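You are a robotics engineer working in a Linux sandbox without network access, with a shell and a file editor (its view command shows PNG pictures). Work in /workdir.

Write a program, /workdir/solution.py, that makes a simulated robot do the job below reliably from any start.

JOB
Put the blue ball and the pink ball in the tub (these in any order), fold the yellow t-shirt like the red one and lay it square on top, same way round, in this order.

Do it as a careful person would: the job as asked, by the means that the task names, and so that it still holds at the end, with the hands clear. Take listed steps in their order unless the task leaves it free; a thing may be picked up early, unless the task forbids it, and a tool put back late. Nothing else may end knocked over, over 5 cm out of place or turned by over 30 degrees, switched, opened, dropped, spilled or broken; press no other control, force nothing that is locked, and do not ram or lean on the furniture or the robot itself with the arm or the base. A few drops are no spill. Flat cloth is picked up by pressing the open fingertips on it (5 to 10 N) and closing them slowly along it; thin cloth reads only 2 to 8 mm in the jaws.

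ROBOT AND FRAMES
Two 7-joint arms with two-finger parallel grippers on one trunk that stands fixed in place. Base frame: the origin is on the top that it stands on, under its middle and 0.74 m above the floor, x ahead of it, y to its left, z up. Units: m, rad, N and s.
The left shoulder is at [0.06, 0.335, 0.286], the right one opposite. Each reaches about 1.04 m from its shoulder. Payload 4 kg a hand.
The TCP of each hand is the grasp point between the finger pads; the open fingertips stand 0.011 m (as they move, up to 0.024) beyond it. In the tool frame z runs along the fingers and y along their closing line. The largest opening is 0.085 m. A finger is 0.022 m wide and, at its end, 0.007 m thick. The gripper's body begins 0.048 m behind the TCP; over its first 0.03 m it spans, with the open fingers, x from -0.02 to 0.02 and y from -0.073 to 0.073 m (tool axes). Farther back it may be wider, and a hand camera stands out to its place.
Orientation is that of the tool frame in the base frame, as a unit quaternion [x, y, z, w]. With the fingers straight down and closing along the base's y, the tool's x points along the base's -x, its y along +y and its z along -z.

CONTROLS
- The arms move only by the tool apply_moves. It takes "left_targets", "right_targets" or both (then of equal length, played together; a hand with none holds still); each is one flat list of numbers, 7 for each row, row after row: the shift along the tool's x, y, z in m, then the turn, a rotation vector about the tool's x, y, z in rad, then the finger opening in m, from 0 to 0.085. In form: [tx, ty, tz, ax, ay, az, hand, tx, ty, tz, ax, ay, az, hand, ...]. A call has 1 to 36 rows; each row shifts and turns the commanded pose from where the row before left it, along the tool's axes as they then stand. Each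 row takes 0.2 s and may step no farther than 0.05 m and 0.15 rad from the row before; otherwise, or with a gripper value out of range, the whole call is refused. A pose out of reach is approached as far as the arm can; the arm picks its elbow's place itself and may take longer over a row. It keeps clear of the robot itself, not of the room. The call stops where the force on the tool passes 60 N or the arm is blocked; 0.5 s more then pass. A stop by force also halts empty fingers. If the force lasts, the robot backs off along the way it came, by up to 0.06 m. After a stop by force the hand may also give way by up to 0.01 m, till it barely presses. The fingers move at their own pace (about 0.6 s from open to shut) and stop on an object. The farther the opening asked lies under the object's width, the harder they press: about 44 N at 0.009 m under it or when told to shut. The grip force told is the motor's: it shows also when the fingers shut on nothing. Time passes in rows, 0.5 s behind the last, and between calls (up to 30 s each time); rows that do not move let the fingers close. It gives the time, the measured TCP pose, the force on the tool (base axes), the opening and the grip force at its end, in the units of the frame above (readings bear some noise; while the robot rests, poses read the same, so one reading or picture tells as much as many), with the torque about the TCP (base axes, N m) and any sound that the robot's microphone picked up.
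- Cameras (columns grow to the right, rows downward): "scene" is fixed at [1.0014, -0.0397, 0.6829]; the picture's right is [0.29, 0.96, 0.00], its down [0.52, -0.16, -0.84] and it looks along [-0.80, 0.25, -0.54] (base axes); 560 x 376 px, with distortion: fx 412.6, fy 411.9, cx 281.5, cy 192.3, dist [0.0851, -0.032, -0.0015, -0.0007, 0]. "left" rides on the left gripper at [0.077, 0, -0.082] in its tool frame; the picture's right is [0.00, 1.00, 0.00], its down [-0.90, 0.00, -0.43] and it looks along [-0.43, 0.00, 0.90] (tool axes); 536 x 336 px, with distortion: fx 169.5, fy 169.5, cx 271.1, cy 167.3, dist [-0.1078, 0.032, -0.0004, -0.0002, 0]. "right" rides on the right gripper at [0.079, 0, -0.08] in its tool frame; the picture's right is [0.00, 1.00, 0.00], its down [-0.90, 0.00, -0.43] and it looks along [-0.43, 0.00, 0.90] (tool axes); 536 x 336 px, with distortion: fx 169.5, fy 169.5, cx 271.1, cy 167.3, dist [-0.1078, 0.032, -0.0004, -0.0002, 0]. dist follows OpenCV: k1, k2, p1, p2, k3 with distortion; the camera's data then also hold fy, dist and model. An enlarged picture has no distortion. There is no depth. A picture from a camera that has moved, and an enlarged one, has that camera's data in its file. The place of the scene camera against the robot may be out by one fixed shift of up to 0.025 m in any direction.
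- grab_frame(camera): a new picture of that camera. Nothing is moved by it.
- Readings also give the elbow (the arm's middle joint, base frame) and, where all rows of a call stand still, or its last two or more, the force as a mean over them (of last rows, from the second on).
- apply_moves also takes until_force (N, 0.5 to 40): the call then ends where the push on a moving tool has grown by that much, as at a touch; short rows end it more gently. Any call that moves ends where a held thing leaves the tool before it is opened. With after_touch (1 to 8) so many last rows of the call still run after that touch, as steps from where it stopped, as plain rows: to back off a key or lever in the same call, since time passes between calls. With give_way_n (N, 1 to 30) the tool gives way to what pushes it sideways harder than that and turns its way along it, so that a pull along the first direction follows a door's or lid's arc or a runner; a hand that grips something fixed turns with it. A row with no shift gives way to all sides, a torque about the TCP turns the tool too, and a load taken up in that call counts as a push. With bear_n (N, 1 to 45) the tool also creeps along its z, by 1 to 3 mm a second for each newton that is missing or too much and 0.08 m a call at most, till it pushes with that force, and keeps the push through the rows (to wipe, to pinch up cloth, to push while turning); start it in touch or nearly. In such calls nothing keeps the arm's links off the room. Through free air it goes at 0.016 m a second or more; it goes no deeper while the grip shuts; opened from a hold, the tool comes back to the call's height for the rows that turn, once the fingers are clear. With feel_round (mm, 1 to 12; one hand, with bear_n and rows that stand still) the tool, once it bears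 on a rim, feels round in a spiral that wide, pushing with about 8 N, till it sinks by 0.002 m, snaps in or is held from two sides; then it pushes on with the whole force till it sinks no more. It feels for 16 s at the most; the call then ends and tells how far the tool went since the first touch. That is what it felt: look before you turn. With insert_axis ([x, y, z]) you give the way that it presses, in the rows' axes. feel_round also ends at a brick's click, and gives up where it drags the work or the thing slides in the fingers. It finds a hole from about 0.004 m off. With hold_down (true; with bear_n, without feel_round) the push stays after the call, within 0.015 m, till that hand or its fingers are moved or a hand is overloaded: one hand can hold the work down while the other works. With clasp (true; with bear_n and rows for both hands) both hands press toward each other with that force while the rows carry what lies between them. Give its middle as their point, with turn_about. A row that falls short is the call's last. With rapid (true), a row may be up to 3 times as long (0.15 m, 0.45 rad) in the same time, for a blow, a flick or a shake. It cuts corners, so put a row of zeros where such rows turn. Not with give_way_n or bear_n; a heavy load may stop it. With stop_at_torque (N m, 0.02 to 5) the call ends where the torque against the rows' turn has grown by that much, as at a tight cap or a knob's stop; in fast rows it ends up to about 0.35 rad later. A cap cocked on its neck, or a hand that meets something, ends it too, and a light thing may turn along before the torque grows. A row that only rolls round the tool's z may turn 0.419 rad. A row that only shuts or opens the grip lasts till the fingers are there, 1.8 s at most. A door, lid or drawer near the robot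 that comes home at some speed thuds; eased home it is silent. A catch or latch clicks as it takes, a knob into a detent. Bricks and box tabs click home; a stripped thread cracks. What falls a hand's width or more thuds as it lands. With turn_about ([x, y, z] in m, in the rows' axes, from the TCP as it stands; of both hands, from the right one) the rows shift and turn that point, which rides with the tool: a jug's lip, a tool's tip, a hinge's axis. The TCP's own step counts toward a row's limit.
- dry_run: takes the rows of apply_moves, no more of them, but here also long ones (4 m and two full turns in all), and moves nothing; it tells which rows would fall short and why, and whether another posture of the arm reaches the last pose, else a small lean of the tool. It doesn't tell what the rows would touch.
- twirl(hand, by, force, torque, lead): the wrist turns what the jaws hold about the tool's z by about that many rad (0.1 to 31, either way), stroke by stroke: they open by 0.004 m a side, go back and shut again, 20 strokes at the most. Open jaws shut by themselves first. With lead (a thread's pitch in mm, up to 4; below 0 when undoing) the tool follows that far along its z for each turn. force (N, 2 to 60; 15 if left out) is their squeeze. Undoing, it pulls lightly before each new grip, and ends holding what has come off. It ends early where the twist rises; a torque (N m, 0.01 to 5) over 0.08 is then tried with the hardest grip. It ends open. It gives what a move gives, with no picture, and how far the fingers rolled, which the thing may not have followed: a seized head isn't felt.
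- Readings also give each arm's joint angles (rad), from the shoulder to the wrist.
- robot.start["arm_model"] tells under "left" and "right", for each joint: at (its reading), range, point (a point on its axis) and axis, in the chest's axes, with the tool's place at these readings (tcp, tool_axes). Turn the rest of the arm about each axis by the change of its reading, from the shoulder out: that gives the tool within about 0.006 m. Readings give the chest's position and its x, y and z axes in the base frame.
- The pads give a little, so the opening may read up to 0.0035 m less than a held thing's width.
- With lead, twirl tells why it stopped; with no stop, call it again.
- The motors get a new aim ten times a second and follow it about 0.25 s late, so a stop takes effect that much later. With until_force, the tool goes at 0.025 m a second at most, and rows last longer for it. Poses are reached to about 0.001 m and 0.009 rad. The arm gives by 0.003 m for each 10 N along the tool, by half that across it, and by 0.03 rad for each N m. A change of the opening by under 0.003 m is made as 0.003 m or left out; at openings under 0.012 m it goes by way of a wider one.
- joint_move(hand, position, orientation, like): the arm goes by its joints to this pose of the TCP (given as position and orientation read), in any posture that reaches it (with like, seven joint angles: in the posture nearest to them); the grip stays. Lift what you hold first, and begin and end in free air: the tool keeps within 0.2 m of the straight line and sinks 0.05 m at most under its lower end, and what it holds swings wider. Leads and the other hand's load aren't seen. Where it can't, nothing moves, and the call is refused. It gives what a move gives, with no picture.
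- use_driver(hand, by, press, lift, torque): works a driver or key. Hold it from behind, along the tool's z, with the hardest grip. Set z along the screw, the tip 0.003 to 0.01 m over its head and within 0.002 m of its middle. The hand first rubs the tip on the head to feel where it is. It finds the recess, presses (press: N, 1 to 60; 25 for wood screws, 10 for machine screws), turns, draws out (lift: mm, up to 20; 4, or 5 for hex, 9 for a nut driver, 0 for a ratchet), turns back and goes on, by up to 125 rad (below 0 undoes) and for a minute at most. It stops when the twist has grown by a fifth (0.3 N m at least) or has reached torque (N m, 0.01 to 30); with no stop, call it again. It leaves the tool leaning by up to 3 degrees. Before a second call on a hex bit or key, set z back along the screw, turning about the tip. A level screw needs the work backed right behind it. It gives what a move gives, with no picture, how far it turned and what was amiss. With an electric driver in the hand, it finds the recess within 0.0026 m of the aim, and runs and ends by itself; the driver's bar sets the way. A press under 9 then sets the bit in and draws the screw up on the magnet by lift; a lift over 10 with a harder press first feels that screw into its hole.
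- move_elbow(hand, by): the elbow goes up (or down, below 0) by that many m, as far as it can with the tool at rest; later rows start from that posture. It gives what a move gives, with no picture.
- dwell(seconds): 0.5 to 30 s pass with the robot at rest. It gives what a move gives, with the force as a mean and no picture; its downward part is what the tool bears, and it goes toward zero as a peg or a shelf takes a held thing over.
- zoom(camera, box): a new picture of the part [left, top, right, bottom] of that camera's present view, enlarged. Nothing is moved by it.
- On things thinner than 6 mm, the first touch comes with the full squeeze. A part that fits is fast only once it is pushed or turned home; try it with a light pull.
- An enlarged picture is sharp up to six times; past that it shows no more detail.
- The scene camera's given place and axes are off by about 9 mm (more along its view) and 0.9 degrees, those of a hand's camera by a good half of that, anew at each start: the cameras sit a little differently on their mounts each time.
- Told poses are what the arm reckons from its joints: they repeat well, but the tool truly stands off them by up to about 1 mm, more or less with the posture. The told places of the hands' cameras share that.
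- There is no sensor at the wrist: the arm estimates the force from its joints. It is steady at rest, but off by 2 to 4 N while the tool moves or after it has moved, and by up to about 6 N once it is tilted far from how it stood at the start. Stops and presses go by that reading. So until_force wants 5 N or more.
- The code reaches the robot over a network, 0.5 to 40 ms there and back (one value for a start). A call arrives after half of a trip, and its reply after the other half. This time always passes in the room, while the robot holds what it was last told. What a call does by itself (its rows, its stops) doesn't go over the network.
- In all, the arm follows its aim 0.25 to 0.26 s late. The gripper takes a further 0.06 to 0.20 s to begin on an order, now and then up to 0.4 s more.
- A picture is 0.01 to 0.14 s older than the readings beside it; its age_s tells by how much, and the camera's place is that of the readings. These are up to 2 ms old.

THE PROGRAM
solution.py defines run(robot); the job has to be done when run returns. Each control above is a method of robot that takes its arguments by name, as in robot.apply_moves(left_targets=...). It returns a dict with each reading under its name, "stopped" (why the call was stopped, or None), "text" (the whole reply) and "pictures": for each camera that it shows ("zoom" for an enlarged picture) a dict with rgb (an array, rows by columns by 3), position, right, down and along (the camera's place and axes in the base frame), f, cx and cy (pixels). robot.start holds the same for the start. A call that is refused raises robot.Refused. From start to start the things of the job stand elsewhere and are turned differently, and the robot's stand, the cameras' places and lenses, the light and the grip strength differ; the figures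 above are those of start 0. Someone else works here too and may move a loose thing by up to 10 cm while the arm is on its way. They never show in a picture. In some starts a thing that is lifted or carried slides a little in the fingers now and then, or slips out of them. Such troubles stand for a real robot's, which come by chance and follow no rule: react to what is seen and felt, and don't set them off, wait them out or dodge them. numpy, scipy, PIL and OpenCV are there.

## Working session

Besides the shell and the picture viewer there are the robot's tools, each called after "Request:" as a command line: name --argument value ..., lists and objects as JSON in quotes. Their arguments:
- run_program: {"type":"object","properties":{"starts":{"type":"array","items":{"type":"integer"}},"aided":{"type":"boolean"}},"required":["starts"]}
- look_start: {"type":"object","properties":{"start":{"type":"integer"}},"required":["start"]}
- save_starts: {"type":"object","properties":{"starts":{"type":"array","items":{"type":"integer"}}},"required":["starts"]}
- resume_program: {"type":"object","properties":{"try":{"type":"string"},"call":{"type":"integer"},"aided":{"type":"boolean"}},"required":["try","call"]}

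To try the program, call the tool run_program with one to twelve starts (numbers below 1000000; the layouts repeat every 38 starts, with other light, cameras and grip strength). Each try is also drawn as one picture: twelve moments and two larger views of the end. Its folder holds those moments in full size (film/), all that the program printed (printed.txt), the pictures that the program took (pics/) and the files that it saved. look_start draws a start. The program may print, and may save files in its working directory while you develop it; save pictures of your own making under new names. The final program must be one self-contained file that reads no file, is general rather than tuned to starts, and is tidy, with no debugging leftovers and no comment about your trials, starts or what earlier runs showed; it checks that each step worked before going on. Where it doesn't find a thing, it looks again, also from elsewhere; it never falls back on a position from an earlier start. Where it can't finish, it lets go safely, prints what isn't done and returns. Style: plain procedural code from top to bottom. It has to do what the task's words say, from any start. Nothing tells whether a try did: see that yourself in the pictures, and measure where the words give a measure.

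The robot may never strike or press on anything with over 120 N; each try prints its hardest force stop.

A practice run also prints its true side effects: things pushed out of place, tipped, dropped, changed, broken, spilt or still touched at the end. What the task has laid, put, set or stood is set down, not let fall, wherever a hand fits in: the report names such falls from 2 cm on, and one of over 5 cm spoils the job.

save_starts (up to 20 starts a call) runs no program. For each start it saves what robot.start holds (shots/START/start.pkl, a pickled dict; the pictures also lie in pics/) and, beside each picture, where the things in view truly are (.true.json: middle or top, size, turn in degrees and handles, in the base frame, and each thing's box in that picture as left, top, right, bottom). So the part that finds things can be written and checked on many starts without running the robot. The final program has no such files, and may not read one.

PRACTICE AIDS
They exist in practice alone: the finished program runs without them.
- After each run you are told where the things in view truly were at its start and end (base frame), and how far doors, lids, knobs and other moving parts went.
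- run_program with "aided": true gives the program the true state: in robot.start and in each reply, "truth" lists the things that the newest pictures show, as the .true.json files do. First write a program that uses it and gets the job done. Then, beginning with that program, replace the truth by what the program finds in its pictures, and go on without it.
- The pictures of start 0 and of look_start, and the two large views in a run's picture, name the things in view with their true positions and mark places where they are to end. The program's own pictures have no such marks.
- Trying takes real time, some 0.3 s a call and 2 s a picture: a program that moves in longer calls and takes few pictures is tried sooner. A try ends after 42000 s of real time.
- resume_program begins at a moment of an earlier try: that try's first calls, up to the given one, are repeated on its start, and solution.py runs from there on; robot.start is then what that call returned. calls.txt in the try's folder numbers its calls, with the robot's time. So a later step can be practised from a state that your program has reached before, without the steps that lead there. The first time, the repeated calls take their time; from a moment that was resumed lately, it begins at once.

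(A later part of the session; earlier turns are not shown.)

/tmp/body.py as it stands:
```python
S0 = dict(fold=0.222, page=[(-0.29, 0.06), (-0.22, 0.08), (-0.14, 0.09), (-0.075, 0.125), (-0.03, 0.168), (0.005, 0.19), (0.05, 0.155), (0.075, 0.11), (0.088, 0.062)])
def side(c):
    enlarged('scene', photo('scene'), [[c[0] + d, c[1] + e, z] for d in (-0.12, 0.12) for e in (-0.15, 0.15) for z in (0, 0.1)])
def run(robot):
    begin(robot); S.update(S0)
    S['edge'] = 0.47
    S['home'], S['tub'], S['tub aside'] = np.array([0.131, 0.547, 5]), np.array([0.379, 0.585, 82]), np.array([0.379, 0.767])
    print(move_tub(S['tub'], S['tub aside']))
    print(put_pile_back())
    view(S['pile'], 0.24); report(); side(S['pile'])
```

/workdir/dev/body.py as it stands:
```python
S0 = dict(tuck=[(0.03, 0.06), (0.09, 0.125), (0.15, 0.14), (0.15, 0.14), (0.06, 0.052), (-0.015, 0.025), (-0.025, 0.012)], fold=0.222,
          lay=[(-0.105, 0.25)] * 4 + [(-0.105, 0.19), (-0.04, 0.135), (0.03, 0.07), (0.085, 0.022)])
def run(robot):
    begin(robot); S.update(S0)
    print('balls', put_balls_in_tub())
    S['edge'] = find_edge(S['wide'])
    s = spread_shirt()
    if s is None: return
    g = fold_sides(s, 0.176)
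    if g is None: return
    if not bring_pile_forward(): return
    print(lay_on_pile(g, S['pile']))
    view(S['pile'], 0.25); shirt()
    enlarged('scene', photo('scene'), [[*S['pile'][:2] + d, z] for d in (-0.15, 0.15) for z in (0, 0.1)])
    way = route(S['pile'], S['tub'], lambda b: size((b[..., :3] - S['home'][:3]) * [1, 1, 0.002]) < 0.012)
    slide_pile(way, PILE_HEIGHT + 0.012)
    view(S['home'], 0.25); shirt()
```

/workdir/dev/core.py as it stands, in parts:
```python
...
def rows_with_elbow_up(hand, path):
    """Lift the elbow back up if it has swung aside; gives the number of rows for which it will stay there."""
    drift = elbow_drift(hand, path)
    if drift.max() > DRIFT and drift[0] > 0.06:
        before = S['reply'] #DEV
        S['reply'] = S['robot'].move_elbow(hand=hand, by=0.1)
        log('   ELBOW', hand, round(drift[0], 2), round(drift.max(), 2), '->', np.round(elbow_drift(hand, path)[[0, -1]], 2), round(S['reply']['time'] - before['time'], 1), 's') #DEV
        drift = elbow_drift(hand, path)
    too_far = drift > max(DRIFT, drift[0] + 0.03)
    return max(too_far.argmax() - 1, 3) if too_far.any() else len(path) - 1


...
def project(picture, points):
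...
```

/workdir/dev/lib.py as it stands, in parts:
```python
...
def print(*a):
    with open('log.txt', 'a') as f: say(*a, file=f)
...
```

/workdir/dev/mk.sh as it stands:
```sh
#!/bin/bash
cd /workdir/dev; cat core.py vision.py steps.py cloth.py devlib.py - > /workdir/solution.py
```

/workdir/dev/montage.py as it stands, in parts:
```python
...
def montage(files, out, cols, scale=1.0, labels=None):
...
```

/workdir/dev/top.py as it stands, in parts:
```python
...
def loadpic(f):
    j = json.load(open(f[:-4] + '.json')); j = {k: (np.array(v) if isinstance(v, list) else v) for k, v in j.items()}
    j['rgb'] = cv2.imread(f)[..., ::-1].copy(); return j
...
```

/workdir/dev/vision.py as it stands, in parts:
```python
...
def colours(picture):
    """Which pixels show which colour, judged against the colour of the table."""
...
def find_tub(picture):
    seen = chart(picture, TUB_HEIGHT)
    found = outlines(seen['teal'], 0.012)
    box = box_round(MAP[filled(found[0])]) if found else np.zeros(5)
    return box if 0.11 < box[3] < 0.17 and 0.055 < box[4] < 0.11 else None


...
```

View /workdir/view/a.png

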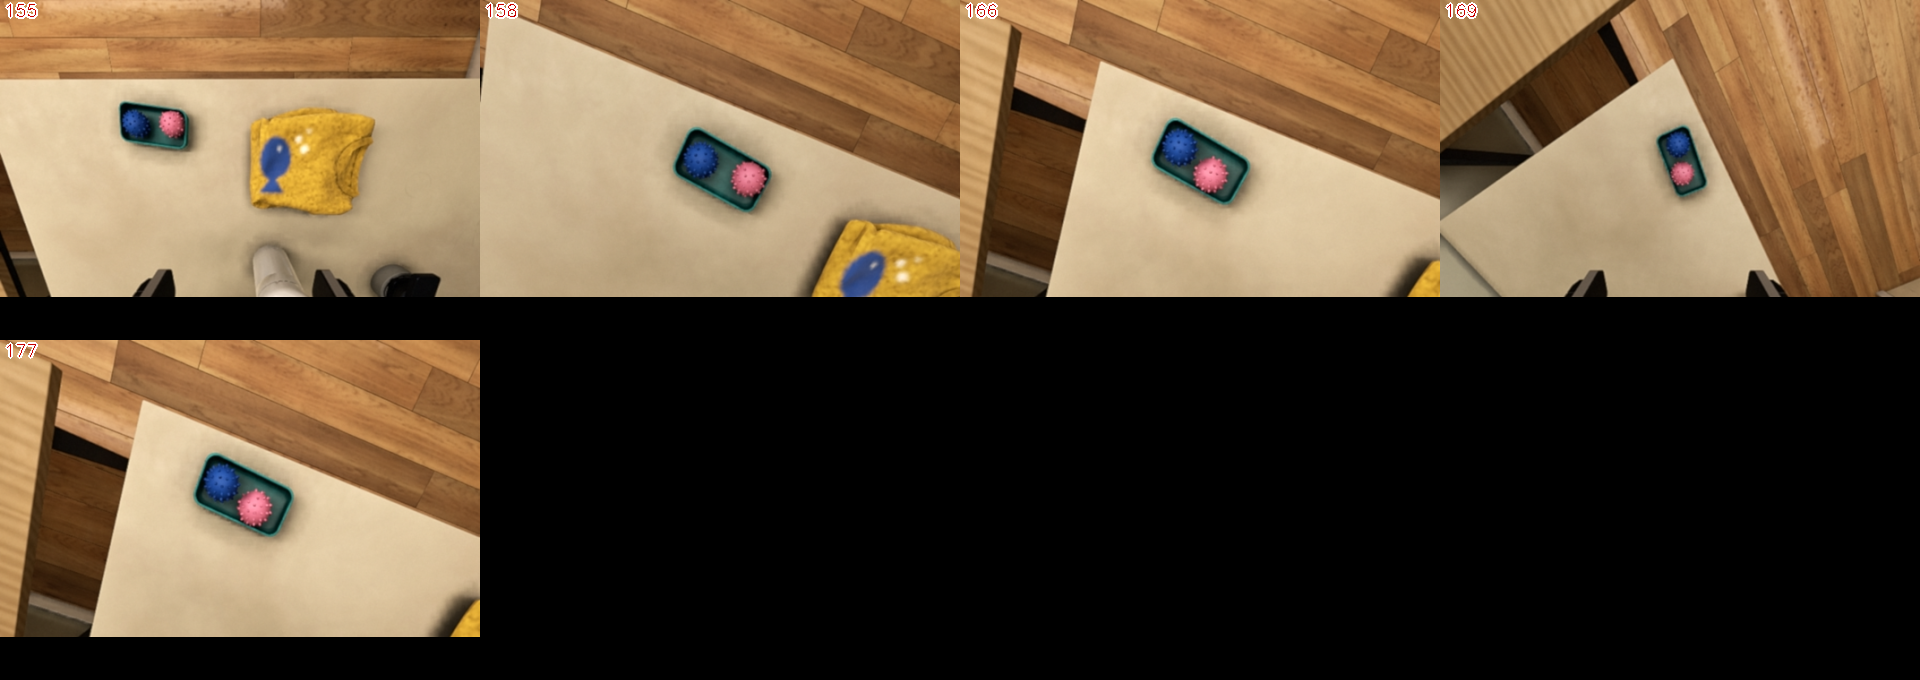

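```bash
cd /workdir/dev && sed -i 's/    return max(too_far.argmax() - 1, 3) if too_far.any() else len(path) - 1/    return min(max(too_far.argmax() - 1, 3) if too_far.any() else 36, len(path) - 1)/' core.py && ./mk.sh < /tmp/body.py && cat > /tmp/t.py <<'E'
import sys,time; sys.path.insert(0,'/workdir/dev')
from fake import *
from top import loadpic, montage
ims=[]
for f in ['038_start25/pics/158_zoom.png','038_start25/pics/166_zoom.png','038_start25/pics/169_zoom.png','038_start25/pics/177_zoom.png']:
    p=loadpic('/workdir/runs/'+f); c=colours(p); im=p['rgb'][...,::-1].copy()
    t=find_tub(p); print(f,t)
    u=project(p,[[0.39,0.58 if '158' in f else 0.76,0.03]])[0].astype(int); r=130 if '169' not in f else 90
    o=im.copy(); o[c['teal']]=(255,255,255); o[c['blue']]=(255,0,0); o[c['pink']]=(255,0,255)
    for a in (im,o): ims.append(cv2.resize(a[max(u[1]-r,0):u[1]+r,u[0]-r:u[0]+r],(300,300)))
    print(im.shape)
montage(ims,'/workdir/view/a.png',4,1)
E
python3 /tmp/t.py
```

```text
038_start25/pics/158_zoom.png [3.78479987e-01 5.82360029e-01 8.18699188e+01 1.33521896e-01
 7.35592280e-02]
(332, 536, 3)
038_start25/pics/166_zoom.png None
(332, 536, 3)
038_start25/pics/169_zoom.png [ 0.4034414   0.73529661 40.23638535  0.11016601  0.06083948]
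(332, 536, 3)
038_start25/pics/177_zoom.png [3.97508264e-01 7.71590173e-01 8.48054810e+01 1.33639048e-01
 7.35232193e-02]
(332, 536, 3)
```

View /workdir/view/a.png

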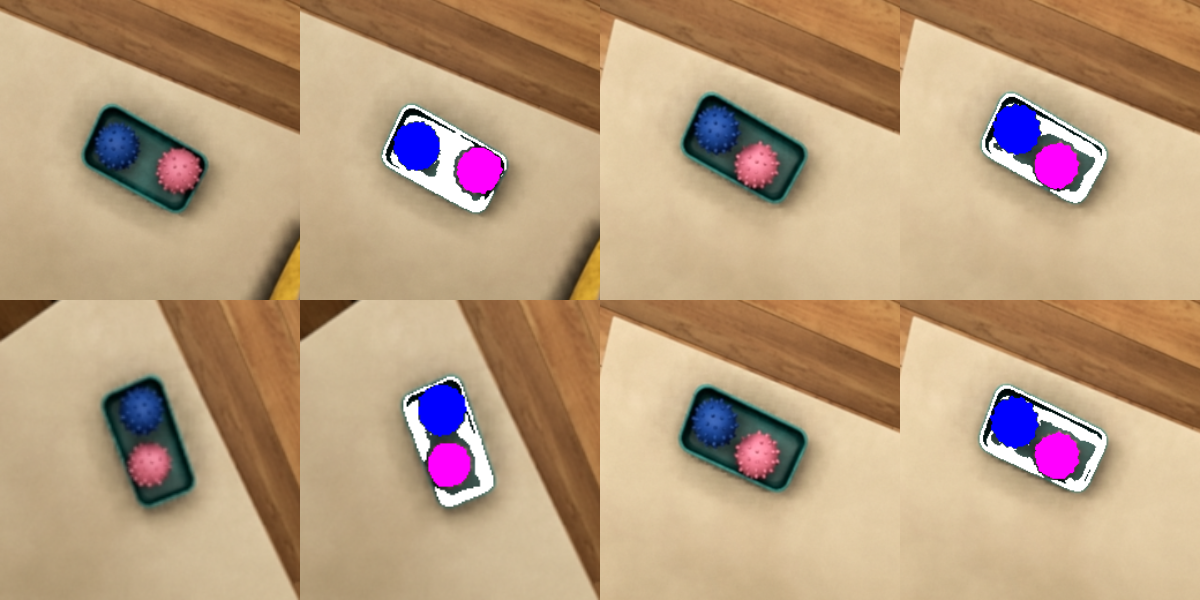

